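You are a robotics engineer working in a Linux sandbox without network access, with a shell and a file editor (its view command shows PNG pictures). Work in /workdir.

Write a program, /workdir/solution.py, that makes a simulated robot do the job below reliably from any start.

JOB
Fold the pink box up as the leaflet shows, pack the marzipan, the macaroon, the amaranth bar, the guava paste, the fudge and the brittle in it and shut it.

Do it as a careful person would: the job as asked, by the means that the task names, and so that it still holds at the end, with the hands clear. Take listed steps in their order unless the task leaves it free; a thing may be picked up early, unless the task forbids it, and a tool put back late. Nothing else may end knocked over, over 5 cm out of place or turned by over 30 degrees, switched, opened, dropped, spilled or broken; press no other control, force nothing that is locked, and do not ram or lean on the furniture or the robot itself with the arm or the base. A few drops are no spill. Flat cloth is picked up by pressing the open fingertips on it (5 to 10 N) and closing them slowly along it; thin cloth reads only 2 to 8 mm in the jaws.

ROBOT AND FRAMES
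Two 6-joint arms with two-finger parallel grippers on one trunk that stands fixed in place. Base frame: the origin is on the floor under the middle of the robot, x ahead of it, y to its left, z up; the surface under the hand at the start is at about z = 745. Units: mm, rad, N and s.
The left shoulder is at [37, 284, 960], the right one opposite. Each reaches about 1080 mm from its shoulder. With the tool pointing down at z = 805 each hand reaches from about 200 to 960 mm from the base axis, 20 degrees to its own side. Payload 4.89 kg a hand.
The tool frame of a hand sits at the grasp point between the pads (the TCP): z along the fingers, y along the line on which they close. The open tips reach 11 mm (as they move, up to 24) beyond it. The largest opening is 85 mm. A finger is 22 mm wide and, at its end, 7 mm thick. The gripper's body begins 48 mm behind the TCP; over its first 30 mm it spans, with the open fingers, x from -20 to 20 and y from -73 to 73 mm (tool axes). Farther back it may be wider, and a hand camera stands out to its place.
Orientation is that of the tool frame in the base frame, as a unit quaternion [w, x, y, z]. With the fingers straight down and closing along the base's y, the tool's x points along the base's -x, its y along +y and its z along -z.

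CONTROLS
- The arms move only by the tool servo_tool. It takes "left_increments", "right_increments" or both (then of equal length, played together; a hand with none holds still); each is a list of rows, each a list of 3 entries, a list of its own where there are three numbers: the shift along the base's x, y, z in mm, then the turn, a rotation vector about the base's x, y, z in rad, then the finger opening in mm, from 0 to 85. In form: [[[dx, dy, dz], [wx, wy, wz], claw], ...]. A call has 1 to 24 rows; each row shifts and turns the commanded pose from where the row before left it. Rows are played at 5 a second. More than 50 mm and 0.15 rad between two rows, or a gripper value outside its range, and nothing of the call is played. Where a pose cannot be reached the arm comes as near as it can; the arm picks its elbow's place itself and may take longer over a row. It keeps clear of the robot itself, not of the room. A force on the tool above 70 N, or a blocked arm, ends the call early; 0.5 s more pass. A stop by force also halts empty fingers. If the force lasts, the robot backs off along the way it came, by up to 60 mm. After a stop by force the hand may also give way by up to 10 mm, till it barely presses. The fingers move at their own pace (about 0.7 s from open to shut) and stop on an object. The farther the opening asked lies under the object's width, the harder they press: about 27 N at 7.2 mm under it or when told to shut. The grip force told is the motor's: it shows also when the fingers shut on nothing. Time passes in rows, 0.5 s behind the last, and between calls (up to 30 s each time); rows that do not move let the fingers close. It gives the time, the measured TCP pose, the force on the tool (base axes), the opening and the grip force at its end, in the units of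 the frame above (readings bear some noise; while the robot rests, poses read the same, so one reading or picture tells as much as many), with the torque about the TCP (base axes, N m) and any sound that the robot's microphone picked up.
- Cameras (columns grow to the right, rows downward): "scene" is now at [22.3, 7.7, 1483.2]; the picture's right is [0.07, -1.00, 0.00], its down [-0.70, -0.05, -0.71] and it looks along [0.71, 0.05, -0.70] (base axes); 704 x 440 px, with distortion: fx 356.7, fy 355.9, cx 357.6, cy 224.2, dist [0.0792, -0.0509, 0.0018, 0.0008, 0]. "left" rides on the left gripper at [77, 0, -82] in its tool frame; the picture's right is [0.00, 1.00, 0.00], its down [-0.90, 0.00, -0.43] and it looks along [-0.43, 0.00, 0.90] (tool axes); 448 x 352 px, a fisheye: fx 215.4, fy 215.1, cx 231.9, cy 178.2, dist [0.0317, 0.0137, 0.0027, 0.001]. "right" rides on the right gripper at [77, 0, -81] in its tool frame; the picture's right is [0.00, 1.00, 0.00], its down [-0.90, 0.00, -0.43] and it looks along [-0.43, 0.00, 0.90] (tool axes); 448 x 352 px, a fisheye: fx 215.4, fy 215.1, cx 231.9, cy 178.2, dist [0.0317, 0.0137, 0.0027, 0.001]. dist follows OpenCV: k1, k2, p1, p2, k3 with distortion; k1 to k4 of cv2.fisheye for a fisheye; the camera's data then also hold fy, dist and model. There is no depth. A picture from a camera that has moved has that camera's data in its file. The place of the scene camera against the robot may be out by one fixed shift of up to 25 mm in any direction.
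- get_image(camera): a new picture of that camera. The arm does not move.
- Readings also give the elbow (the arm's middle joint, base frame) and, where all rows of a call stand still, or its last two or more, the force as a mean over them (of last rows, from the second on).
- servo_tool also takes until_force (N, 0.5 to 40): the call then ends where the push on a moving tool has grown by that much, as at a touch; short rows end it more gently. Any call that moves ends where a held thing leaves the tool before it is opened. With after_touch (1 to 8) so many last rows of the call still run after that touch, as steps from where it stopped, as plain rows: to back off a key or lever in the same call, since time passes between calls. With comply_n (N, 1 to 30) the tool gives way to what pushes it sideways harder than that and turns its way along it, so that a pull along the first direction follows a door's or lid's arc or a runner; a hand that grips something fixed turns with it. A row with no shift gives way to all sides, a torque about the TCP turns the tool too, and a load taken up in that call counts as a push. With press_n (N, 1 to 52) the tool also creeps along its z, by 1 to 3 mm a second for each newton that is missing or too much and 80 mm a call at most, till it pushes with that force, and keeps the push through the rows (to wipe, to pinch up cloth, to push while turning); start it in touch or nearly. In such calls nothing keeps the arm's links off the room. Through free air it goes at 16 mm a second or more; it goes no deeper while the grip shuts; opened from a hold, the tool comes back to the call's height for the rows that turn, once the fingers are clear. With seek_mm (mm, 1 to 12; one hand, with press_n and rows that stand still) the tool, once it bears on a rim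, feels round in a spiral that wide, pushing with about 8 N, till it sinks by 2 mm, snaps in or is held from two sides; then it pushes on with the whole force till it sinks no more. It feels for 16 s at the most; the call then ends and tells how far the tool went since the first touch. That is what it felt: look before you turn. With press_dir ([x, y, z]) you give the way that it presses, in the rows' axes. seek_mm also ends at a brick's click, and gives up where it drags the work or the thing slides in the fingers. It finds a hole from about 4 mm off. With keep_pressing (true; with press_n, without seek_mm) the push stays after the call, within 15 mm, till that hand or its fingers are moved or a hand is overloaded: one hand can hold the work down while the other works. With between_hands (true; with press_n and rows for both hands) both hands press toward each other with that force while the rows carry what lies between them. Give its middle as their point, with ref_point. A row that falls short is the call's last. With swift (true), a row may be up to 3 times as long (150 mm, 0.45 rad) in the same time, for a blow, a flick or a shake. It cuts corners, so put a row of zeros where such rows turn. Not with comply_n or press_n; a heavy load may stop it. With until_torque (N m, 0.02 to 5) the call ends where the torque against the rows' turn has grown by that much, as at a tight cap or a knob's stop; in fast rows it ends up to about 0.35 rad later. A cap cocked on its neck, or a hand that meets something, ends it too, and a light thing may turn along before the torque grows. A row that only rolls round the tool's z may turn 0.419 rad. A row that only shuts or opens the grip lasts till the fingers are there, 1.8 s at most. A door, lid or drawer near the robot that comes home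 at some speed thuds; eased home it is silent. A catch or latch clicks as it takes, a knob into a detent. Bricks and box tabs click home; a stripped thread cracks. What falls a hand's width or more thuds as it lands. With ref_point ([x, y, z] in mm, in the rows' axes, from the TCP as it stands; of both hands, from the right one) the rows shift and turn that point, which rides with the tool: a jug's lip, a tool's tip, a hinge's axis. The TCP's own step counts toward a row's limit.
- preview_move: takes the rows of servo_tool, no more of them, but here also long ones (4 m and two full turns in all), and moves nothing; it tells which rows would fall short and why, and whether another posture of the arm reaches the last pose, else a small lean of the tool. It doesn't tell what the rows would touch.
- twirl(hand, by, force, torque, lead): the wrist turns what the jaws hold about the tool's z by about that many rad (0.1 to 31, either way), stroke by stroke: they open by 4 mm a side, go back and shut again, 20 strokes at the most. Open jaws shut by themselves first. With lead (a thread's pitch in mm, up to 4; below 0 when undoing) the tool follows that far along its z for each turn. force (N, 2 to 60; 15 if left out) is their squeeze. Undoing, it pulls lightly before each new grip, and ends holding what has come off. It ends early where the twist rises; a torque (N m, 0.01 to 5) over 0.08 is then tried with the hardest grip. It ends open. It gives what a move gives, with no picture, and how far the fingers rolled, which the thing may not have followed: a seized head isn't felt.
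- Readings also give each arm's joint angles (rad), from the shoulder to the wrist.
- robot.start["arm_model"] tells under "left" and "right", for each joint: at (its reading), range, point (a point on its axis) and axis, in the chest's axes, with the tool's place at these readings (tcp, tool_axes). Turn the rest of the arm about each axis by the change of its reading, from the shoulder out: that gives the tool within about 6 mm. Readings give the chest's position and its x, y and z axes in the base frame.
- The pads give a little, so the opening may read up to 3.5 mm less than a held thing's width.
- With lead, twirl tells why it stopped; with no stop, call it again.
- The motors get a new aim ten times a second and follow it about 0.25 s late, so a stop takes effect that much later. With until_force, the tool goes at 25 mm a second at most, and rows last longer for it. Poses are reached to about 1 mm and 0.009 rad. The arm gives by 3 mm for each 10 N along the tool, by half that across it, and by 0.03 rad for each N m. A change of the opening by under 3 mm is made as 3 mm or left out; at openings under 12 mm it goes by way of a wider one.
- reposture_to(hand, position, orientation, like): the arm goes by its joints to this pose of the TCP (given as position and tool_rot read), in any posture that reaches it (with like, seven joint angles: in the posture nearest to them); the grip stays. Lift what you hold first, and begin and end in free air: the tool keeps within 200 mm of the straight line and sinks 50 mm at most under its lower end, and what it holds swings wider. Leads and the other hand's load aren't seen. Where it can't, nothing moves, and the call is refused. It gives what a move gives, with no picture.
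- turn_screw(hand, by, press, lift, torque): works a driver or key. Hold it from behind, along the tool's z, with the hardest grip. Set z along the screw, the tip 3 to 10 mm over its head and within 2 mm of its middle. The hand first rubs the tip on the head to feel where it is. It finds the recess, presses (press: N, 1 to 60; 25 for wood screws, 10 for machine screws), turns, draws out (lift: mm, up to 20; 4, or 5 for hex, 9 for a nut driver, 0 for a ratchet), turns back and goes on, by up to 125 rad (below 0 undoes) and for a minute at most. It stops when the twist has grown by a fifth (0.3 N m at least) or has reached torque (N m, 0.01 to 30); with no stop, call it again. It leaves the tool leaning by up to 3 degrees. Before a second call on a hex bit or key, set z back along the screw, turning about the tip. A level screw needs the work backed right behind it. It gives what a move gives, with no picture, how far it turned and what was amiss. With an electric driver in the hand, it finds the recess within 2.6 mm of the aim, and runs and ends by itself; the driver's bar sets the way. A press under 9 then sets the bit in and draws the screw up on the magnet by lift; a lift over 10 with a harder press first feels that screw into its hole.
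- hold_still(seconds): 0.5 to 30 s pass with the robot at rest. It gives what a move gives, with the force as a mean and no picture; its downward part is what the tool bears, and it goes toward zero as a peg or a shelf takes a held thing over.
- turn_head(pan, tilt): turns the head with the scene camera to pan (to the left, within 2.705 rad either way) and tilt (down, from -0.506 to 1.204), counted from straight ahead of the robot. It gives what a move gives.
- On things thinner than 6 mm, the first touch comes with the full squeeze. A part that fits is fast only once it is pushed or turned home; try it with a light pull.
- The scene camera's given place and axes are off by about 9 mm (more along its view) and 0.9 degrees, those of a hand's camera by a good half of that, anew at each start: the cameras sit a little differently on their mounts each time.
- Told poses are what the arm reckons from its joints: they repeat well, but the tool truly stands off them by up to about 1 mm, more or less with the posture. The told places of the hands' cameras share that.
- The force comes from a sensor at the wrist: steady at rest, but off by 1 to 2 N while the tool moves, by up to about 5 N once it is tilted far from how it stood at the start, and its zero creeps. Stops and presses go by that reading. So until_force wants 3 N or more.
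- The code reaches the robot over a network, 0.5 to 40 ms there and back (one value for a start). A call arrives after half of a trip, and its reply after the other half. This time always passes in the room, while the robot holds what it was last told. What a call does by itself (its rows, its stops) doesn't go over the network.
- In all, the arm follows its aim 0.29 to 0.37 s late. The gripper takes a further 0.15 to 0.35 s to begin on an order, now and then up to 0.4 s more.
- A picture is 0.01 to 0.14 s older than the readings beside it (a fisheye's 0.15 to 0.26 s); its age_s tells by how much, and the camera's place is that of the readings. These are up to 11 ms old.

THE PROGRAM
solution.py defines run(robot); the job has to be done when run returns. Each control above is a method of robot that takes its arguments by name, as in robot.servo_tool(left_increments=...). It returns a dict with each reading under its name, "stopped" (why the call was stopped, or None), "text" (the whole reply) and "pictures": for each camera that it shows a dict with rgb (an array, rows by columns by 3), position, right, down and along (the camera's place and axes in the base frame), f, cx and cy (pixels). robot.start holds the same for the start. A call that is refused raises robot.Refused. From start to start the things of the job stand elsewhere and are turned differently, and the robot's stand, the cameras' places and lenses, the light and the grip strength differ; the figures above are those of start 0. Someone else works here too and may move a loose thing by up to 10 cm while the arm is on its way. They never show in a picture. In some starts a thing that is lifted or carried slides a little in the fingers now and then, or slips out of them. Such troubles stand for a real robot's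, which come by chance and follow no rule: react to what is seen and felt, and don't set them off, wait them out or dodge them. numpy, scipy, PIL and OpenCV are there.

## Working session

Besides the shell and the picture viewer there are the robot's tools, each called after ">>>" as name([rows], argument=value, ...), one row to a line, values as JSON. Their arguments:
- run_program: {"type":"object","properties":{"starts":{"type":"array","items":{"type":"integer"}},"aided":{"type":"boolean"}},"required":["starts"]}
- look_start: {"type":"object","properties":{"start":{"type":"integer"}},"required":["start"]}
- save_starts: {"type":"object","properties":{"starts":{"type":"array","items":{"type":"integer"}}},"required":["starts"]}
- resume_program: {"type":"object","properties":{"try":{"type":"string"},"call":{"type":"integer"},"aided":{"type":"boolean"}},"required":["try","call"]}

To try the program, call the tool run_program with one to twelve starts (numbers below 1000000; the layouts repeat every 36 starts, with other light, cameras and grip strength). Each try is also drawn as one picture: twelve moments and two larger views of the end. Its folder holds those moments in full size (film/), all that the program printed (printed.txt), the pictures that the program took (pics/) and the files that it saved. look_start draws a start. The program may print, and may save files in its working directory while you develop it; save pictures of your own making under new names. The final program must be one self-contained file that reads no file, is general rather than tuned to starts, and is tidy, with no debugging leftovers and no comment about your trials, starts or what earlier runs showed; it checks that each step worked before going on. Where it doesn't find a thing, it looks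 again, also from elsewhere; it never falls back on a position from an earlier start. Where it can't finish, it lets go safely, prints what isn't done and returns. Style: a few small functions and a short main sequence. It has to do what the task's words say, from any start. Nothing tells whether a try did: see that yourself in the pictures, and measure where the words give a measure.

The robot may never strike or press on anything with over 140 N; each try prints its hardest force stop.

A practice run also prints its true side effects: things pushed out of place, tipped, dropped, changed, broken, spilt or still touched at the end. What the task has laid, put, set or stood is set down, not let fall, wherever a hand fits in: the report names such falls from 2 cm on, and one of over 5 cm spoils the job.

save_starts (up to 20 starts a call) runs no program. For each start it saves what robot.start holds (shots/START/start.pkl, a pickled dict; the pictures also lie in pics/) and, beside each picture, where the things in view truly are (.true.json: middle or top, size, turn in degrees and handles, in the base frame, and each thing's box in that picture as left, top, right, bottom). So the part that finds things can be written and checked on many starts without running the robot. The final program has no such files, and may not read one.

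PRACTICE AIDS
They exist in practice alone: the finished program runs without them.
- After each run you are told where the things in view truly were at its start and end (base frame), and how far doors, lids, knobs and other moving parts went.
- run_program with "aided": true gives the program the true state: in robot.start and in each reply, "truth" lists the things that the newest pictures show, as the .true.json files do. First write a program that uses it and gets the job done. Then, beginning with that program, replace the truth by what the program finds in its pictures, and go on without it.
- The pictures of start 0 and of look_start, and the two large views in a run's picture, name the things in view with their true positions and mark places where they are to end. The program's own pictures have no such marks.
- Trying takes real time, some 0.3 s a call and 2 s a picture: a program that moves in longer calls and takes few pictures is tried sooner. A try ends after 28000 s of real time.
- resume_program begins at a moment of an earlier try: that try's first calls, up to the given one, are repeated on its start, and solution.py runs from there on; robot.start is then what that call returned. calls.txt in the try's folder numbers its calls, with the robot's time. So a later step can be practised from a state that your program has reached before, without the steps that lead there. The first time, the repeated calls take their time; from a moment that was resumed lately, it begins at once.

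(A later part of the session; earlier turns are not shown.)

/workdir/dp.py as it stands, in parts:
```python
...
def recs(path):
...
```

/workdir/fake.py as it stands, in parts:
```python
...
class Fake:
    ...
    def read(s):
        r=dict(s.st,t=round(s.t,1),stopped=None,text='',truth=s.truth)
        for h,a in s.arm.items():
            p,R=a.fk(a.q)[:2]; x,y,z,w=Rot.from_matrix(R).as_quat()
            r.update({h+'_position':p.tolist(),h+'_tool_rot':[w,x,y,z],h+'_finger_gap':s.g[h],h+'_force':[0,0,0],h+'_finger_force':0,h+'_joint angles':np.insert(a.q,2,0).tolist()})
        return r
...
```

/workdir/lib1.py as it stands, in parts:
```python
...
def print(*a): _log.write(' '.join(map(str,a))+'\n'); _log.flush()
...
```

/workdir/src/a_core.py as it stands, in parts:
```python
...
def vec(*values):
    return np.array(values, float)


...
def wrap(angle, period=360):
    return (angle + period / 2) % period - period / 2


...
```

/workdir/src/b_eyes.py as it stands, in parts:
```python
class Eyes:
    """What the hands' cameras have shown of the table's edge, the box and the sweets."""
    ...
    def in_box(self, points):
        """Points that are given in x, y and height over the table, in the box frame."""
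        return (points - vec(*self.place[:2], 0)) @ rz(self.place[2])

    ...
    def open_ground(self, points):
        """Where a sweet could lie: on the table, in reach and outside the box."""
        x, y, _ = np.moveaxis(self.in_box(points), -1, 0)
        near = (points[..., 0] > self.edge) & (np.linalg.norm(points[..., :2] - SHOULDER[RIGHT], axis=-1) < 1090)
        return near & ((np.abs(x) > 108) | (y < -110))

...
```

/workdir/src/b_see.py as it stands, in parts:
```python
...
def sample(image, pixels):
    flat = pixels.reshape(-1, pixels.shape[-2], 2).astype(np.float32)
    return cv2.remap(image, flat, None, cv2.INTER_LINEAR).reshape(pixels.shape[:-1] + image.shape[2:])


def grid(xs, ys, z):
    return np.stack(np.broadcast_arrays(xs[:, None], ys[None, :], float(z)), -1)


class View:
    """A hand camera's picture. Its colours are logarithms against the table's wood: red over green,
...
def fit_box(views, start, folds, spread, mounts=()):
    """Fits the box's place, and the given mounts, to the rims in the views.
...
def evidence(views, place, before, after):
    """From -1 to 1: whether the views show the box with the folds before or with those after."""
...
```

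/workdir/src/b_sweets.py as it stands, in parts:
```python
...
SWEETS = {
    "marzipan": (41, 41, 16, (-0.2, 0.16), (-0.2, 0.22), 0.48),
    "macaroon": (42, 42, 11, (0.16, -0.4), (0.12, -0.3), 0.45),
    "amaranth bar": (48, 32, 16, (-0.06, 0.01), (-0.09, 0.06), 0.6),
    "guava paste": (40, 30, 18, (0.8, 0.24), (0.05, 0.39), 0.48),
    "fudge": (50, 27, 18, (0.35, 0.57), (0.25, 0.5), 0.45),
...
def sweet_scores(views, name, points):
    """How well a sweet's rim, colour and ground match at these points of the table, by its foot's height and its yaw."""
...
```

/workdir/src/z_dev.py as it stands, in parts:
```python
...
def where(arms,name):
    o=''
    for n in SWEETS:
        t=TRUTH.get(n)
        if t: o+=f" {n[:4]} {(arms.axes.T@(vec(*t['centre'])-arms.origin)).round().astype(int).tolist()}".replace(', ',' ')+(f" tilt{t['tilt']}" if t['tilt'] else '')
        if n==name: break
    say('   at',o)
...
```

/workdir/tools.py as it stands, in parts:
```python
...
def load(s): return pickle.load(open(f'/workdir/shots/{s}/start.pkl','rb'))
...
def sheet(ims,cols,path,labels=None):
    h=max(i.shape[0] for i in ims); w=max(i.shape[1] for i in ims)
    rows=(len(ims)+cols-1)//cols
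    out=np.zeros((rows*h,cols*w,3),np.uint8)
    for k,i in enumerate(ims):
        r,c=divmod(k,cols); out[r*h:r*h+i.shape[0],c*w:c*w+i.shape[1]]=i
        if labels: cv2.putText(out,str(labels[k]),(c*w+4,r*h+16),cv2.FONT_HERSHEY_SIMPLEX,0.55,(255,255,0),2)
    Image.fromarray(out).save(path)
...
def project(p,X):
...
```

```bash
cd /workdir && cat s4.py; cat s5.py; cat dp.py
```

```text
# builds the test cases
import sys, glob, pickle, numpy as np, cv2
from dp import recs
exec(''.join(open(f'/workdir/src/{n}.py').read() for n in ('a_core','b_see')))
N=["marzipan","macaroon","amaranth bar","guava paste","fudge","brittle"]
cases=[]
def tr(r): return {n:(vec(*r['truth'][n]['centre']),r['truth'][n]['yaw']) for n in N if n in r['truth']}
def pic(r): p=dict(r['pics']['right']); p.pop('truth'); p['rgb']=cv2.imencode('.png',p['rgb'])[1]; return p
for d in sorted(sum([glob.glob(f'runs/{k}*/data.pkl') for k in sys.argv[1:]],[])):
    R=recs(d); run=d.split('/')[1]
    if len(R)<2 or 'state' not in R[0] or R[0]['state']['mounts'] is None or R[0]['t']>10: print('skip',d); continue
    W=[]; [View(r['pics']['right'],np.zeros(6),W,r['state']['edge']) for r in R[:30] if 'right' in r['pics']]; n0=len(cases)
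    m=R[-1]['state']['mounts']['right']; t=R[1]['truth']['pink box']
    cases.append(dict(run=run,kind='survey',t=R[1]['t'],pics=[pic(r) for r in R[:2]],mount=np.zeros(6),edge=R[0]['state']['edge'],truth=tr(R[1]),place=vec(*t['centre'][:2],t['yaw']),folds={},packed={},middle=(R[0]['state']['edge']+210,-130),reach=220))
    cal=[k for k,r in enumerate(R) if np.any(r['state']['mounts']['right'])]
    if cal:
        k=cal[0]; st=R[k]['state']
        cases.append(dict(run=run,kind='stock',t=R[k-1]['t'],pics=[pic(r) for r in R[:2]+R[k-3:k]],mount=m,edge=st['edge'],truth=tr(R[k-1]),place=st['place'],folds={},packed={},middle=(st['edge']+210,-130),reach=220))
    for k in range(len(R)-1):
        a,b=R[k],R[k+1]
        if list(a['pics'])==['right']==list(b['pics']) and ('flap',0) in a['state']['folds']:
            pa,pb=(vec(*r['pics']['right']['position']) for r in (a,b))
            if np.linalg.norm(pa-pb-(0,0,65))<8:
                st=b['state']; p=b['pics']['right']
                Rt=np.array([p['right'],p['down'],p['along']]); tool=np.array([[0,1,0],[-.9,0,-.43],[-.43,0,.9]]); turn=Rt.T@tool
                tcp=pb-turn@(77,0,-81); mid=tcp+turn[:,2]*31
                cases.append(dict(run=run,kind='close',t=b['t'],pics=[pic(a),pic(b)],mount=m,edge=st['edge'],truth=tr(b),place=st['place'],folds=st['folds'],packed=dict(st['packed']),middle=mid,reach=130))
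    for c in cases[n0:]: c['woods']=W
pickle.dump(cases,open('/tmp/s4.pkl','wb')); print(len(cases))
import sys, pickle, numpy as np, cv2
from multiprocessing import Pool
from scipy.optimize import linear_sum_assignment
exec(''.join(open(f'/workdir/src/{n}.py').read() for n in ('a_core','b_see','b_sweets','b_eyes')))
stock=lambda f:0
for a in sys.argv[1:]: exec(a)
C=pickle.load(open('/tmp/s4.pkl','rb'))
def one(c):
    cv2.setNumThreads(1)
    vs=[View({**p,'rgb':cv2.imdecode(p['rgb'],1)},c['mount'],list(c['woods']),c['edge']) for p in c['pics']]
    e=Eyes.__new__(Eyes); e.place,e.folds,e.packed,e.edge=c['place'],c['folds'],c['packed'],c['edge']
    if c["kind"]!="close": c["middle"],c["reach"]=RIGHT_SIDE,260
    names=[n for n in SWEETS if n not in c['packed']]
    f=find_sweets(vs,names,c['middle'],c['reach'],e.open_ground,{})
    o=[]
    for n in names:
        t,yaw=c['truth'][n]; d=np.linalg.norm(t[:2]-c['middle'][:2])
        o.append((n,d,)+((np.linalg.norm(f[n][0][:2]-t[:2]),f[n][2],wrap(f[n][1]-yaw,180) if f[n][1] is not None else 0,f[n][0][2]) if n in f else (None,0,0,0)))
    return o
if __name__=='__main__':
    with Pool(2) as P: O=P.map(one,C)
    for kind in ('survey','stock','close'):
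        print(kind)
        for n in SWEETS:
            X=[(x,c) for o,c in zip(O,C) if c['kind']==kind for x in o if x[0]==n]
            main=[(x,c) for x,c in X if kind!='close' or x[1]<30]
            good=[x for x,c in main if x[2] is not None and x[2]<22]
            print(' ',n[:4],len(main),'min',np.sort([x[3] for x in good])[:3].round(2),'emax %.1f'%max(x[2] for x in good),'yaw %.0f'%max(abs(x[4]) for x in good),'missed',[(c['run'][9:],c['t']) for x,c in main if x[2] is None][:5],
                  'WRONG',sorted([(round(float(x[3]),2),round(x[2]),c['run'][9:],c['t']) for x,c in X if x[2] is not None and x[2]>=22])[::-1][:5])
import pickle, cv2, numpy as np
def recs(path):
    f=open(path,'rb'); o=[]
    while True:
        try: r=pickle.load(f)
        except EOFError: break
        for c,p in r['pics'].items(): p['rgb']=cv2.imdecode(p['rgb'],1)[...,::-1].copy()
        o.append(r)
    return o
```

```bash
cd /workdir && cat > s14.py <<'E'
# cases of sweets dropped on the wood
import sys, glob, pickle, numpy as np, cv2
from dp import recs
exec(''.join(open(f'/workdir/src/{n}.py').read() for n in ('a_core','b_see')))
N=["marzipan","macaroon","amaranth bar","guava paste","fudge","brittle"]
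cases=[]
def pic(r): p=dict(r['pics']['right']); p.pop('truth'); p['rgb']=cv2.imencode('.png',p['rgb'])[1]; return p
for d in sorted(sum([glob.glob(f'runs/{k}*/data.pkl') for k in sys.argv[1:]],[])):
    R=[r for r in recs(d) if r['tag'][:5] in ('wood ','close')]; run=d.split('/')[1]
    for a,b in zip(R[::2],R[1::2]):
        st=b['state']; p=b['pics']['right']; kind,name=b['tag'].split(' ',1)
        Rt=np.array([p['right'],p['down'],p['along']]); tool=np.array([[0,1,0],[-.9,0,-.43],[-.43,0,.9]]); turn=Rt.T@tool
        tcp=vec(*p['position'])-turn@(77,0,-81); mid=tcp+turn[:,2]*31-((-90,40,0) if kind=='wood' else 0)
        cases.append(dict(run=run,kind=kind,name=name,t=b['t'],pics=[pic(a),pic(b)],mount=st['mounts']['right'],edge=st['edge'],woods=st['woods']['right'],tilt=b['truth'][name]['tilt'],
            truth={n:(vec(*b['truth'][n]['centre']),b['truth'][n]['yaw']) for n in N if n in b['truth']},place=st['place'],folds=st['folds'],packed=set(st['packed']),middle=mid,reach=200 if kind=='wood' else 130))
pickle.dump(cases,open('/tmp/s14.pkl','wb')); print(len(cases))
E
cat > s15.py <<'E'
import sys, pickle, numpy as np, cv2
from multiprocessing import Pool
exec(''.join(open(f'/workdir/src/{n}.py').read() for n in ('a_core','b_see','b_sweets','b_eyes')))
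ONLY=None; VERB=0
for a in sys.argv[1:]: exec(a)
C=[c for c in pickle.load(open('/tmp/s14.pkl','rb')) if np.linalg.norm(c['truth'][c['name']][0][:2]-c['middle'][:2])<110 and (ONLY is None or c['name'] in ONLY)]
def one(c):
    cv2.setNumThreads(1)
    vs=[View({**p,'rgb':cv2.imdecode(p['rgb'],1)},c['mount'],list(c['woods']),c['edge']) for p in c['pics']]
    e=Eyes.__new__(Eyes); e.place,e.folds,e.packed,e.edge=c['place'],c['folds'],c['packed'],c['edge']
    st=np.arange(-c['reach'],c['reach']+1,2); P=grid(c['middle'][0]+st,c['middle'][1]+st,0)
    sc=sweet_scores(vs,c['name'],P); best=np.where(e.open_ground(P),np.max(list(sc.values()),0),-9)
    d=np.linalg.norm(P[...,:2]-c['truth'][c['name']][0][:2],axis=-1); far=d>32
    for n,(t,_) in c['truth'].items(): far&=np.linalg.norm(P[...,:2]-t[:2],axis=-1)>32
    at=np.unravel_index(np.where(d<32,best,-9).argmax(),d.shape); key=max(sc,key=lambda k:sc[k][at]); ja=np.unravel_index(np.where(far,best,-9).argmax(),d.shape)
    return best[at],best[ja],d[at],(wrap(key[1]-c['truth'][c['name']][1],180) if key[1] is not None else 0),key[0],e.in_box(P[ja])[:2],e.in_box(P[at])[1]
if __name__=='__main__':
    with Pool(2) as P: O=P.map(one,C)
    for n in SWEETS:
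      for kind in ('wood','close'):
        X=[(o,c) for o,c in zip(O,C) if c['name']==n and c['kind']==kind]
        if not X: continue
        t=np.array([o[0] for o,c in X]); j=np.array([o[1] for o,c in X]); e=np.array([o[2] for o,c in X])
        print(n[:4],kind,len(X),'true',np.percentile(t,[0,10,25,50]).round(2),'junk',np.percentile(j,[50,90,100]).round(2),'beaten',(t<j).sum(),'below0',(t<0).sum(),'e>8',(e>8).sum(),'yaw>15',sum(abs(o[3])>15 for o,c in X))
        if VERB:
            for o,c in X:
                if o[0]<max(o[1],0)+0.03 or o[2]>8 or abs(o[3])>15: print('    ',c['run'][9:],c['t'],'tilt',c['tilt'],'Y%.0f true %.2f e%.0f y%.0f foot %d | junk %.2f'%(o[6],o[0],o[2],o[3],o[4],o[1]),o[5].round())
E
python s14.py 035 && time python s15.py
```

```text
217
marz wood 9 true [0.08 0.24 0.79 0.81] junk [-0.11  0.09  0.09] beaten 0 below0 0 e>8 0 yaw>15 0
marz close 6 true [0.3  0.51 0.73 0.74] junk [-0.11  0.07  0.14] beaten 0 below0 0 e>8 0 yaw>15 0
maca wood 8 true [0.09 0.1  0.15 0.31] junk [-1.24 -0.62 -0.42] beaten 0 below0 0 e>8 0 yaw>15 0
maca close 6 true [0.15 0.16 0.18 0.3 ] junk [-1.23 -1.05 -1.03] beaten 0 below0 0 e>8 0 yaw>15 0
amar wood 33 true [-0.24 -0.19 -0.04  0.07] junk [-0.2  -0.16  0.03] beaten 2 below0 11 e>8 6 yaw>15 2
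amar close 24 true [-0.32 -0.21 -0.13  0.01] junk [-0.2  -0.13 -0.12] beaten 4 below0 11 e>8 4 yaw>15 1
guav wood 10 true [-0.02 -0.02 -0.01  0.1 ] junk [-0.33 -0.01  0.01] beaten 1 below0 4 e>8 4 yaw>15 2
guav close 6 true [-0.16 -0.09  0.    0.13] junk [-0.42 -0.1   0.21] beaten 1 below0 2 e>8 1 yaw>15 1
fudg wood 8 true [0.13 0.18 0.31 0.38] junk [-0.61 -0.35 -0.35] beaten 0 below0 0 e>8 0 yaw>15 0
fudg close 6 true [0.28 0.32 0.36 0.44] junk [-0.95 -0.57 -0.47] beaten 0 below0 0 e>8 0 yaw>15 0
brit wood 30 true [-0.22 -0.19 -0.06 -0.  ] junk [-0.15  0.02  0.04] beaten 8 below0 15 e>8 6 yaw>15 0
brit close 18 true [-0.29 -0.17 -0.11  0.02] junk [-0.19  0.    0.17] beaten 5 below0 8 e>8 3 yaw>15 0
real	0m19.570s
user	0m36.243s
sys	0m1.190s
```

```bash
cd /workdir && cat > s16.py <<'E'
# rectified crops of the wood cases
import sys, pickle, numpy as np, cv2
from tools import sheet
exec(''.join(open(f'/workdir/src/{n}.py').read() for n in ('a_core','b_see','b_sweets')))
C=[c for c in pickle.load(open('/tmp/s14.pkl','rb')) if c['kind']=='close' and c['name'][:4] in sys.argv[1:]]
ims=[];lab=[]
for c in C:
    p=c['pics'][1]; rgb=cv2.imdecode(p['rgb'],1); v=View({**p,'rgb':rgb},c['mount'],list(c['woods']),c['edge'])
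    t=c['truth'][c['name']][0]; st=np.arange(-55,55,0.6); P=grid(t[0]-st,t[1]-st,t[2]+8); px=v.project(P)
    ims.append(sample(rgb,px)); col=sample(v.colour,px)[80:104,80:104].mean((0,1)); lab.append(f"{c['run'][9:]} "+' '.join('%.2f'%x for x in col))
sheet(ims,8,'/tmp/a.png',lab)
E
python s16.py amar brit guav
```

```text
(no output)
```

View /tmp/a.png

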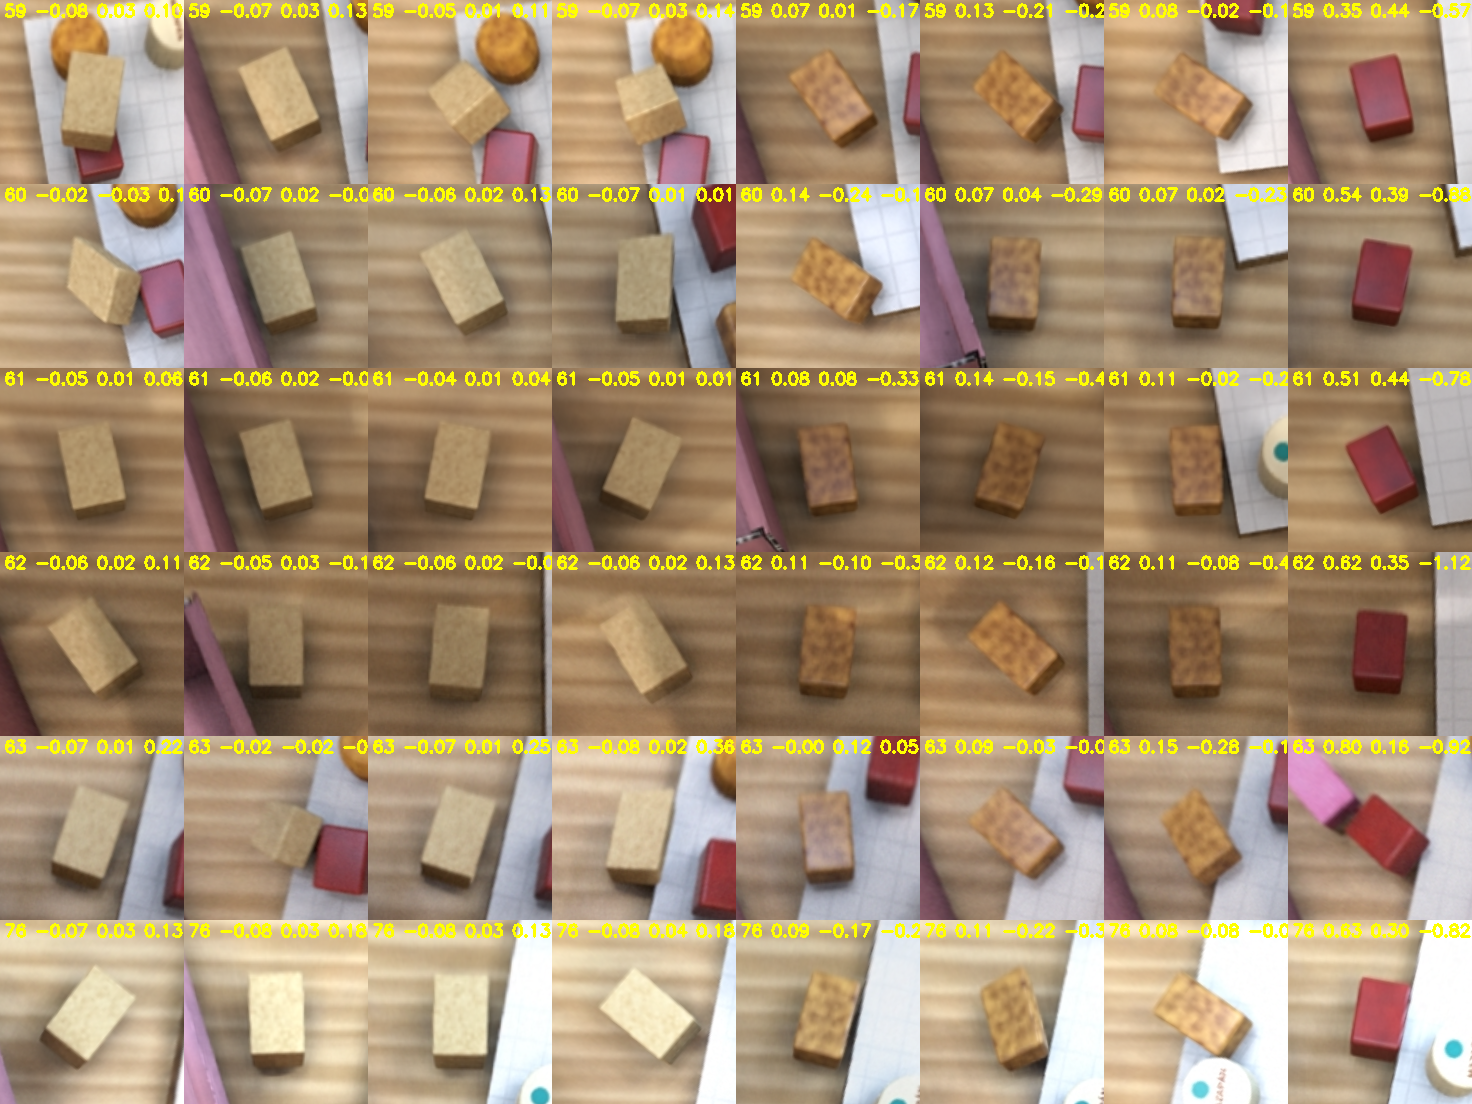

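```bash
cd /workdir && python s15.py "ONLY=['brittle','guava paste']" VERB=1 | cut -c1-120 | grep -v "tilt [1-9][0-9] " | head -50
```

```text
guav wood 10 true [-0.02 -0.02 -0.01  0.1 ] junk [-0.33 -0.01  0.01] beaten 1 below0 4 e>8 4 yaw>15 2
     59 751.9 tilt 0 Y-157 true -0.00 e1 y-3 foot 0 | junk -0.31 [110. -78.]
     61 832.0 tilt 0 Y-238 true -0.02 e8 y84 foot 0 | junk 0.01 [  99. -305.]
     61 836.0 tilt 0 Y-218 true -0.02 e14 y84 foot 0 | junk -0.02 [  97. -301.]
     62 879.6 tilt 0 Y-216 true -0.02 e17 y4 foot 0 | junk -0.33 [109. -82.]
guav close 6 true [-0.16 -0.09  0.    0.13] junk [-0.42 -0.1   0.21] beaten 1 below0 2 e>8 1 yaw>15 1
     61 840.2 tilt 0 Y-237 true -0.02 e7 y-86 foot 9 | junk 0.21 [  95. -304.]
     62 883.5 tilt 0 Y-228 true -0.16 e2 y4 foot 0 | junk -1.23 [  34. -304.]
brit wood 30 true [-0.22 -0.19 -0.06 -0.  ] junk [-0.15  0.02  0.04] beaten 8 below0 15 e>8 6 yaw>15 0
     59 613.0 tilt 0 Y-163 true -0.10 e1 y-4 foot 0 | junk -0.05 [  23. -232.]
     59 699.8 tilt 0 Y-190 true 0.06 e0 y5 foot 9 | junk 0.04 [  18. -248.]
     60 679.8 tilt 0 Y-137 true -0.22 e3 y3 foot 0 | junk -0.19 [ 115. -270.]
     60 718.8 tilt 0 Y-201 true -0.02 e15 y3 foot 0 | junk 0.04 [ 108. -287.]
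     60 723.3 tilt 0 Y-198 true -0.07 e15 y3 foot 0 | junk -0.28 [-111. -302.]
     61 638.6 tilt 0 Y-141 true -0.04 e3 y2 foot 0 | junk -0.22 [-102. -308.]
     61 713.8 tilt 0 Y-239 true -0.21 e3 y-2 foot 9 | junk -0.21 [  26. -419.]
     61 718.4 tilt 0 Y-233 true -0.18 e19 y-2 foot 0 | junk -0.24 [-101. -307.]
     62 658.7 tilt 0 Y-209 true -0.03 e2 y3 foot 0 | junk -0.27 [ -72. -145.]
     62 690.1 tilt 0 Y-166 true -0.08 e3 y-1 foot 0 | junk -0.15 [ -31. -140.]
     63 599.6 tilt 0 Y-174 true -0.01 e2 y-5 foot 9 | junk 0.01 [  11. -261.]
     63 627.4 tilt 0 Y-169 true 0.02 e2 y4 foot 9 | junk 0.01 [  12. -260.]
     63 631.8 tilt 0 Y-170 true -0.02 e3 y4 foot 9 | junk -0.18 [-127. -302.]
     76 632.2 tilt 0 Y-186 true -0.22 e31 y4 foot 0 | junk -0.13 [  28. -420.]
     76 636.2 tilt 0 Y-199 true -0.17 e1 y4 foot 0 | junk -0.23 [  44. -279.]
brit close 18 true [-0.29 -0.17 -0.11  0.02] junk [-0.19  0.    0.17] beaten 5 below0 8 e>8 3 yaw>15 0
     59 617.4 tilt 0 Y-163 true 0.03 e1 y-4 foot 0 | junk -0.15 [ -51. -173.]
     59 709.1 tilt 0 Y-189 true 0.03 e1 y5 foot 9 | junk -0.23 [-122.  -55.]
     60 684.9 tilt 0 Y-137 true -0.24 e3 y3 foot 0 | junk -0.21 [-173. -218.]
     60 728.2 tilt 0 Y-200 true 0.03 e15 y3 foot 0 | junk -0.18 [  26. -274.]
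     61 643.2 tilt 0 Y-138 true -0.29 e4 y2 foot 0 | junk -0.28 [-129. -239.]
     61 691.8 tilt 0 Y-166 true -0.05 e1 y-3 foot 0 | junk -0.22 [-106. -276.]
     61 722.9 tilt 0 Y-234 true -0.14 e20 y-2 foot 9 | junk -0.09 [  94. -303.]
     62 631.6 tilt 0 Y-181 true -0.06 e1 y6 foot 0 | junk -0.19 [   7. -254.]
     62 694.5 tilt 0 Y-168 true -0.14 e0 y-1 foot 0 | junk -0.25 [  18. -259.]
     63 609.2 tilt 0 Y-170 true 0.01 e16 y-5 foot 9 | junk 0.17 [  12. -255.]
     76 641.1 tilt 0 Y-198 true -0.12 e2 y4 foot 0 | junk 0.05 [  51. -283.]
```

```bash
cd /workdir && cat > /tmp/v1.py <<'E'
SAT=0.06; BL=0.1; WITHIN=0.7; SPREAD=0
_init=View.__init__
def _i(self,*a):
    _init(self,*a); reddish,bluish,light=cv2.split(self.colour)
    hidden=np.uint8((light<-0.55)&(reddish<0.1)&(bluish>BL)|(light<-1.7)); self.clear=np.float32(cv2.dilate(hidden,np.ones((3,3)))==0)
View.__init__=_i
def top_view(views, points):
    edges, tints, seen = 0, 0, 0
    for view in views:
        pixels = view.project(points)
        colour, clear = sample(view.colour, pixels), cv2.erode(np.float32(sample(view.clear, pixels) > 0.9), np.ones((3, 3)))
        edge = (cv2.Sobel(colour, -1, 0, 1) + 1j * cv2.Sobel(colour, -1, 1, 0)) ** 2 @ [2, 2, 1]
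        edges, tints, seen = edges + clear * edge / (np.abs(edge) + SAT), tints + clear[..., None] * colour[..., :2], seen + clear
    return edges / np.maximum(seen, 1), np.where(seen[..., None] > 0, tints / np.maximum(seen, 1)[..., None], -0.5)
E
for o in "BL=0.1" "BL=0.1;SAT=0.03"; do echo $o; python s15.py "exec(open('/tmp/v1.py').read())" "$o" | grep -v "marz w\|maca w\|fudg w"; done
```

```text
BL=0.1
marz close 6 true [0.51 0.63 0.75 0.77] junk [-0.12 -0.02  0.  ] beaten 0 below0 0 e>8 0 yaw>15 0
maca close 6 true [0.21 0.23 0.3  0.42] junk [-1.04 -0.99 -0.96] beaten 0 below0 0 e>8 0 yaw>15 0
amar wood 33 true [-0.24 -0.15  0.02  0.19] junk [-0.18 -0.1   0.02] beaten 2 below0 8 e>8 2 yaw>15 1
amar close 24 true [-0.15 -0.08  0.12  0.22] junk [-0.16 -0.07 -0.01] beaten 0 below0 4 e>8 2 yaw>15 1
guav wood 10 true [-0.05  0.02  0.05  0.12] junk [-0.33 -0.01  0.01] beaten 1 below0 1 e>8 2 yaw>15 2
guav close 6 true [0.05 0.07 0.1  0.18] junk [-0.43 -0.1   0.21] beaten 1 below0 0 e>8 4 yaw>15 1
fudg close 6 true [0.28 0.33 0.38 0.46] junk [-0.92 -0.55 -0.44] beaten 0 below0 0 e>8 0 yaw>15 0
brit wood 30 true [-0.11 -0.05 -0.01  0.05] junk [-0.15  0.03  0.04] beaten 6 below0 11 e>8 3 yaw>15 0
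brit close 18 true [-0.12 -0.08  0.05  0.09] junk [-0.07  0.07  0.17] beaten 3 below0 4 e>8 3 yaw>15 0
BL=0.1;SAT=0.03
marz close 6 true [0.55 0.65 0.76 0.78] junk [-0.11 -0.01  0.02] beaten 0 below0 0 e>8 0 yaw>15 0
maca close 6 true [0.2  0.23 0.29 0.41] junk [-1.04 -0.99 -0.96] beaten 0 below0 0 e>8 0 yaw>15 0
amar wood 33 true [-0.22 -0.12  0.06  0.22] junk [-0.16 -0.08  0.04] beaten 2 below0 7 e>8 3 yaw>15 1
amar close 24 true [-0.11 -0.06  0.15  0.23] junk [-0.14 -0.05  0.01] beaten 0 below0 4 e>8 2 yaw>15 1
guav wood 10 true [-0.02  0.01  0.07  0.12] junk [-0.3   0.    0.03] beaten 1 below0 1 e>8 2 yaw>15 2
guav close 6 true [0.06 0.08 0.11 0.17] junk [-0.42 -0.08  0.24] beaten 1 below0 0 e>8 4 yaw>15 1
fudg close 6 true [0.26 0.32 0.39 0.47] junk [-0.91 -0.53 -0.42] beaten 0 below0 0 e>8 0 yaw>15 0
brit wood 30 true [-0.09 -0.03  0.02  0.08] junk [-0.11  0.05  0.07] beaten 5 below0 6 e>8 3 yaw>15 0
brit close 18 true [-0.1  -0.05  0.08  0.11] junk [-0.06  0.1   0.18] beaten 3 below0 3 e>8 3 yaw>15 0
```

```bash
cd /workdir && ls /tmp/s4.pkl /tmp/s14.pkl /tmp/v1.py && python s15.py "exec(open('/tmp/v1.py').read())" "SAT=0.04" "ONLY=['brittle','guava paste','amaranth bar']" VERB=1 | cut -c1-120 | grep -v "tilt [2-9][0-9] " | head -48
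```

```text
/tmp/s14.pkl
/tmp/s4.pkl
/tmp/v1.py
amar wood 33 true [-0.23 -0.13  0.04  0.21] junk [-0.17 -0.09  0.03] beaten 2 below0 8 e>8 2 yaw>15 1
     59 452.6 tilt 0 Y-213 true -0.00 e17 y-2 foot 9 | junk -0.18 [-161. -439.]
     59 457.4 tilt 0 Y-217 true 0.11 e13 y-2 foot 9 | junk -0.20 [  -4. -338.]
     60 517.4 tilt 180 Y-124 true -0.05 e2 y2 foot 0 | junk -0.18 [ 104. -282.]
amar close 24 true [-0.13 -0.06  0.14  0.23] junk [-0.15 -0.06  0.  ] beaten 0 below0 4 e>8 2 yaw>15 1
     59 462.8 tilt 0 Y-220 true 0.15 e14 y-2 foot 9 | junk -0.08 [ -84. -318.]
     60 522.0 tilt 180 Y-126 true -0.11 e3 y2 foot 0 | junk -0.23 [  52. -215.]
guav wood 10 true [-0.03  0.01  0.07  0.12] junk [-0.31 -0.    0.02] beaten 1 below0 1 e>8 2 yaw>15 2
     59 751.9 tilt 0 Y-157 true 0.02 e1 y-3 foot 0 | junk -0.29 [110. -78.]
     61 832.0 tilt 0 Y-238 true 0.07 e8 y84 foot 0 | junk 0.02 [  99. -305.]
     61 836.0 tilt 0 Y-218 true -0.03 e14 y84 foot 0 | junk -0.01 [  97. -301.]
     63 781.0 tilt 12 Y-184 true 0.20 e10 y1 foot 9 | junk -0.31 [108. -69.]
guav close 6 true [0.06 0.08 0.11 0.18] junk [-0.43 -0.08  0.23] beaten 1 below0 0 e>8 4 yaw>15 1
     59 756.0 tilt 0 Y-157 true 0.10 e15 y-3 foot 0 | junk -0.40 [108. -74.]
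     61 840.2 tilt 0 Y-239 true 0.06 e9 y-86 foot 9 | junk 0.23 [  95. -304.]
     62 883.5 tilt 0 Y-218 true 0.14 e15 y4 foot 0 | junk -1.21 [-136. -296.]
     63 785.2 tilt 12 Y-188 true 0.24 e9 y1 foot 9 | junk -0.43 [ -71. -111.]
brit wood 30 true [-0.1  -0.04  0.    0.07] junk [-0.12  0.04  0.06] beaten 5 below0 6 e>8 4 yaw>15 0
     59 613.0 tilt 0 Y-163 true 0.00 e1 y6 foot 0 | junk -0.15 [  22. -234.]
     59 635.2 tilt 10 Y-178 true 0.01 e10 y-5 foot 0 | junk 0.03 [  20. -238.]
     59 699.8 tilt 0 Y-190 true 0.09 e0 y-5 foot 9 | junk 0.06 [  19. -246.]
     60 648.4 tilt 12 Y-224 true 0.07 e8 y6 foot 9 | junk 0.04 [ 108. -287.]
     60 679.8 tilt 0 Y-136 true -0.07 e2 y3 foot 0 | junk 0.04 [ 109. -281.]
     60 718.8 tilt 0 Y-206 true 0.05 e3 y3 foot 0 | junk 0.04 [ 108. -287.]
     60 723.3 tilt 0 Y-197 true 0.00 e15 y3 foot 0 | junk 0.04 [ 111. -277.]
     61 713.8 tilt 0 Y-239 true -0.10 e3 y-2 foot 9 | junk -0.15 [ -38. -229.]
     61 718.4 tilt 0 Y-235 true -0.02 e5 y-2 foot 0 | junk -0.18 [ -38. -227.]
     63 599.6 tilt 0 Y-174 true 0.00 e2 y-5 foot 9 | junk 0.02 [  11. -261.]
     63 604.4 tilt 0 Y-172 true 0.05 e4 y-5 foot 9 | junk 0.02 [  14. -256.]
     63 631.8 tilt 0 Y-170 true -0.01 e3 y4 foot 9 | junk 0.01 [  14. -258.]
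     63 653.5 tilt 13 Y-163 true 0.13 e11 y8 foot 9 | junk -0.00 [  12. -261.]
     76 632.2 tilt 0 Y-201 true 0.01 e2 y4 foot 0 | junk -0.17 [ -17. -191.]
     76 636.2 tilt 0 Y-197 true -0.06 e3 y4 foot 0 | junk -0.19 [ -20. -186.]
     76 663.5 tilt 18 Y-190 true -0.03 e4 y6 foot 0 | junk -0.20 [  14. -403.]
brit close 18 true [-0.11 -0.06  0.07  0.1 ] junk [-0.06  0.08  0.18] beaten 3 below0 3 e>8 3 yaw>15 0
     60 684.9 tilt 0 Y-137 true -0.11 e3 y3 foot 0 | junk -0.19 [-173. -218.]
     60 728.2 tilt 0 Y-199 true 0.11 e17 y3 foot 0 | junk 0.03 [ -85. -193.]
     61 643.2 tilt 0 Y-142 true -0.09 e1 y2 foot 0 | junk -0.23 [ -70. -139.]
     61 722.9 tilt 0 Y-231 true -0.04 e30 y-2 foot 0 | junk -0.01 [ -38. -231.]
     63 609.2 tilt 0 Y-170 true 0.07 e16 y-5 foot 9 | junk 0.18 [  12. -255.]
     76 641.1 tilt 0 Y-198 true 0.02 e2 y4 foot 0 | junk 0.07 [  51. -283.]
```

```bash
cd /workdir && python s4.py 027 032 && time python s5.py "exec(open('/tmp/v1.py').read())" "SAT=0.04" | cut -c1-230
```

```text
206
survey
  marz 22 min [0.13 0.4  0.41] emax 13.5 yaw 0 missed [] WRONG []
  maca 22 min [0.3  0.34 0.35] emax 13.6 yaw 0 missed [] WRONG []
  amar 22 min [0.18 0.2  0.22] emax 13.0 yaw 6 missed [] WRONG []
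  guav 22 min [0.24 0.24 0.27] emax 11.7 yaw 7 missed [] WRONG []
  fudg 22 min [0.21 0.28 0.34] emax 13.0 yaw 5 missed [] WRONG []
  brit 22 min [0.15 0.16 0.17] emax 13.0 yaw 6 missed [] WRONG [(0.24, 95, '43', 4.1)]
stock
  marz 22 min [0.23 0.26 0.51] emax 6.3 yaw 0 missed [] WRONG []
  maca 22 min [0.15 0.27 0.3 ] emax 9.5 yaw 0 missed [] WRONG []
  amar 22 min [0.07 0.17 0.23] emax 5.1 yaw 6 missed [] WRONG []
  guav 22 min [0.14 0.2  0.22] emax 5.4 yaw 4 missed [] WRONG []
  fudg 22 min [0.05 0.05 0.2 ] emax 7.1 yaw 6 missed [] WRONG []
  brit 22 min [0.16 0.18 0.19] emax 12.0 yaw 7 missed [] WRONG [(0.16, 32, '43', 46.3)]
close
  marz 21 min [0.16 0.21 0.37] emax 2.8 yaw 0 missed [] WRONG []
  maca 19 min [0.24 0.34 0.5 ] emax 5.0 yaw 0 missed [] WRONG []
  amar 20 min [0.3 0.4 0.4] emax 2.7 yaw 6 missed [] WRONG []
  guav 38 min [0.06 0.18 0.19] emax 21.9 yaw 5 missed [] WRONG []
  fudg 22 min [0.49 0.5  0.5 ] emax 5.0 yaw 5 missed [] WRONG [(0.49, 23, '56', 519.2), (0.43, 24, '44', 505.5), (0.35, 26, '43', 512.5), (0.33, 25, '56', 438.9), (0.31, 32, '56', 418.9)]
  brit 16 min [0.2  0.24 0.26] emax 4.0 yaw 6 missed [] WRONG [(0.28, 31, '40', 481.1), (0.27, 33, '40', 462.1), (0.26, 33, '43', 474.4), (0.24, 34, '43', 512.5), (0.2, 33, '56', 438.9)]
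real	1m34.409s
user	3m0.524s
sys	0m2.705s
```

```bash
cd /workdir && python s5.py | cut -c1-200 | sed -n '/stock/,$p'; python s5.py "exec(open('/tmp/v1.py').read())" "SAT=0.06" | cut -c1-200 | sed -n '/stock/,$p'
```

```text
stock
  marz 22 min [0.2  0.43 0.48] emax 6.3 yaw 0 missed [] WRONG []
  maca 22 min [0.15 0.27 0.29] emax 7.1 yaw 0 missed [] WRONG []
  amar 22 min [0.09 0.12 0.15] emax 5.0 yaw 6 missed [] WRONG []
  guav 22 min [0.14 0.2  0.21] emax 5.4 yaw 4 missed [] WRONG []
  fudg 22 min [0.05 0.05 0.19] emax 7.1 yaw 6 missed [] WRONG []
  brit 22 min [0.16 0.17 0.18] emax 12.4 yaw 7 missed [] WRONG [(0.11, 32, '43', 46.3)]
close
  marz 21 min [0.15 0.19 0.34] emax 2.8 yaw 0 missed [] WRONG []
  maca 19 min [0.24 0.28 0.42] emax 4.0 yaw 0 missed [] WRONG []
  amar 20 min [0.22 0.22 0.25] emax 2.5 yaw 5 missed [] WRONG []
  guav 38 min [0.06 0.1  0.15] emax 21.9 yaw 5 missed [] WRONG []
  fudg 22 min [0.49 0.49 0.5 ] emax 5.0 yaw 5 missed [] WRONG [(0.47, 23, '56', 519.2), (0.42, 24, '44', 521.1), (0.33, 26, '43', 512.5), (0.33, 25, '56', 438.9), (0.3, 32, '56', 418.9)]
  brit 16 min [0.17 0.23 0.23] emax 4.0 yaw 6 missed [] WRONG [(0.28, 31, '40', 481.1), (0.26, 33, '40', 462.1), (0.21, 30, '39', 408.4), (0.18, 30, '43', 512.5), (0.09, 132, '52', 393.5)]
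stock
  marz 22 min [0.2  0.23 0.47] emax 6.3 yaw 0 missed [] WRONG []
  maca 22 min [0.15 0.27 0.3 ] emax 9.5 yaw 0 missed [] WRONG []
  amar 22 min [0.05 0.15 0.2 ] emax 5.1 yaw 6 missed [] WRONG []
  guav 22 min [0.14 0.2  0.21] emax 5.4 yaw 4 missed [] WRONG []
  fudg 22 min [0.04 0.05 0.19] emax 7.1 yaw 6 missed [] WRONG []
  brit 22 min [0.15 0.17 0.17] emax 12.0 yaw 6 missed [] WRONG [(0.14, 32, '43', 46.3)]
close
  marz 21 min [0.15 0.19 0.34] emax 2.8 yaw 0 missed [] WRONG []
  maca 19 min [0.24 0.34 0.51] emax 5.0 yaw 0 missed [] WRONG []
  amar 20 min [0.3  0.39 0.39] emax 2.7 yaw 6 missed [] WRONG []
  guav 38 min [0.06 0.18 0.19] emax 21.9 yaw 5 missed [] WRONG []
  fudg 22 min [0.49 0.49 0.49] emax 5.0 yaw 5 missed [] WRONG [(0.47, 23, '56', 519.2), (0.42, 24, '44', 521.1), (0.34, 26, '43', 512.5), (0.33, 25, '56', 438.9), (0.3, 32, '56', 418.9)]
  brit 16 min [0.18 0.23 0.25] emax 4.0 yaw 6 missed [] WRONG [(0.27, 31, '40', 481.1), (0.26, 33, '40', 462.1), (0.23, 34, '43', 512.5), (0.19, 33, '56', 438.9), (0.17, 105, '53', 460.2)]
```

```bash
cd /workdir && cat > c9.py <<'E'
# box fits on logged looks, with the old and the new mask
import sys, glob, numpy as np, cv2
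from multiprocessing import Pool
from dp import recs
exec(''.join(open(f'/workdir/src/{n}.py').read() for n in ('a_core','b_see')))
def mask(v,bl):
    reddish,bluish,light=cv2.split(v.colour)
    v.clear=np.float32(cv2.dilate(np.uint8((light<-0.55)&(reddish<0.1)&(bluish>bl)|(light<-1.7)),np.ones((3,3)))==0)
def one(d):
    cv2.setNumThreads(1); R=recs(d); o=[]
    for a,b in zip(R,R[1:]):
        st=a['state']
        if st['place'] is None or not np.any(st['mounts']['right']) or a['tag'][:4] in ('wood','clos','down'): continue
        old,new=st['folds'],b['state']['folds']; t=a['truth']['pink box']; tp=vec(*t['centre'][:2],t['yaw'])
        if old==new: continue
        r=[]
        for bl in (-9,0.1):
            vs=[View(p,st['mounts'][h],list(st['woods'][h]),st['edge']) for h,p in a['pics'].items()]; [mask(v,bl) for v in vs]
            pl,q=fit_box(vs,st['place'],new,40); r+=[q,np.linalg.norm((pl-tp)[:2]),abs(pl[2]-tp[2]),evidence(vs,pl,old,new)]
        o.append((str([k for k in new if new[k]!=old.get(k)][0]),r))
    return o
if __name__=='__main__':
    with Pool(2) as P: O=sum(P.map(one,sorted(sum([glob.glob(f'runs/{k}*/data.pkl') for k in sys.argv[1:]],[]))),[])
    for k in dict.fromkeys(k for k,_ in O):
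        X=np.array([r for kk,r in O if kk==k]); f=lambda x:'qmin %.2f q %.2f emax %.1f e %.1f yaw %.1f evmin %.2f'%(x[:,0].min(),x[:,0].mean(),x[:,1].max(),x[:,1].mean(),x[:,2].max(),x[:,3].min())
        print('%-16s'%k,len(X),f(X[:,:4]),'|',f(X[:,4:]))
E
time python c9.py 032 035
```

```text
('side', -1)     52 qmin 0.69 q 0.83 emax 4.8 e 2.0 yaw 0.9 evmin 0.81 | qmin 0.70 q 0.83 emax 4.9 e 1.8 yaw 0.9 evmin 0.81
('side', 1)      18 qmin 0.69 q 0.85 emax 4.9 e 2.5 yaw 1.4 evmin 0.92 | qmin 0.80 q 0.85 emax 4.7 e 2.4 yaw 1.2 evmin 0.91
('ear', 1, 1)    18 qmin 0.83 q 0.88 emax 3.6 e 1.7 yaw 0.8 evmin 0.90 | qmin 0.82 q 0.87 emax 3.7 e 1.7 yaw 0.8 evmin 0.90
('ear', -1, 1)   18 qmin 0.83 q 0.90 emax 3.2 e 2.1 yaw 0.6 evmin 0.86 | qmin 0.86 q 0.90 emax 3.2 e 2.0 yaw 0.6 evmin 0.86
('ear', 1, -1)   18 qmin 0.73 q 0.89 emax 3.8 e 1.8 yaw 0.9 evmin 0.89 | qmin 0.72 q 0.89 emax 3.9 e 1.8 yaw 0.8 evmin 0.89
('ear', -1, -1)  18 qmin 0.85 q 0.91 emax 3.5 e 1.7 yaw 0.7 evmin 0.78 | qmin 0.86 q 0.91 emax 3.5 e 1.7 yaw 0.7 evmin 0.77
front            17 qmin 0.83 q 0.93 emax 5.6 e 2.3 yaw 1.0 evmin 0.90 | qmin 0.84 q 0.95 emax 5.3 e 1.3 yaw 0.9 evmin 0.91
back             34 qmin 0.73 q 0.89 emax 4.2 e 2.2 yaw 1.1 evmin 0.81 | qmin 0.70 q 0.88 emax 4.2 e 2.1 yaw 1.1 evmin 0.81
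('flap', -1)     17 qmin 0.81 q 0.92 emax 4.3 e 2.0 yaw 0.9 evmin 0.72 | qmin 0.80 q 0.91 emax 4.4 e 2.0 yaw 1.0 evmin 0.71
('flap', 1)      17 qmin 0.84 q 0.91 emax 3.6 e 1.9 yaw 0.8 evmin 0.91 | qmin 0.84 q 0.90 emax 3.8 e 2.0 yaw 0.8 evmin 0.91
real	0m47.745s
user	1m18.621s
sys	0m5.090s
```

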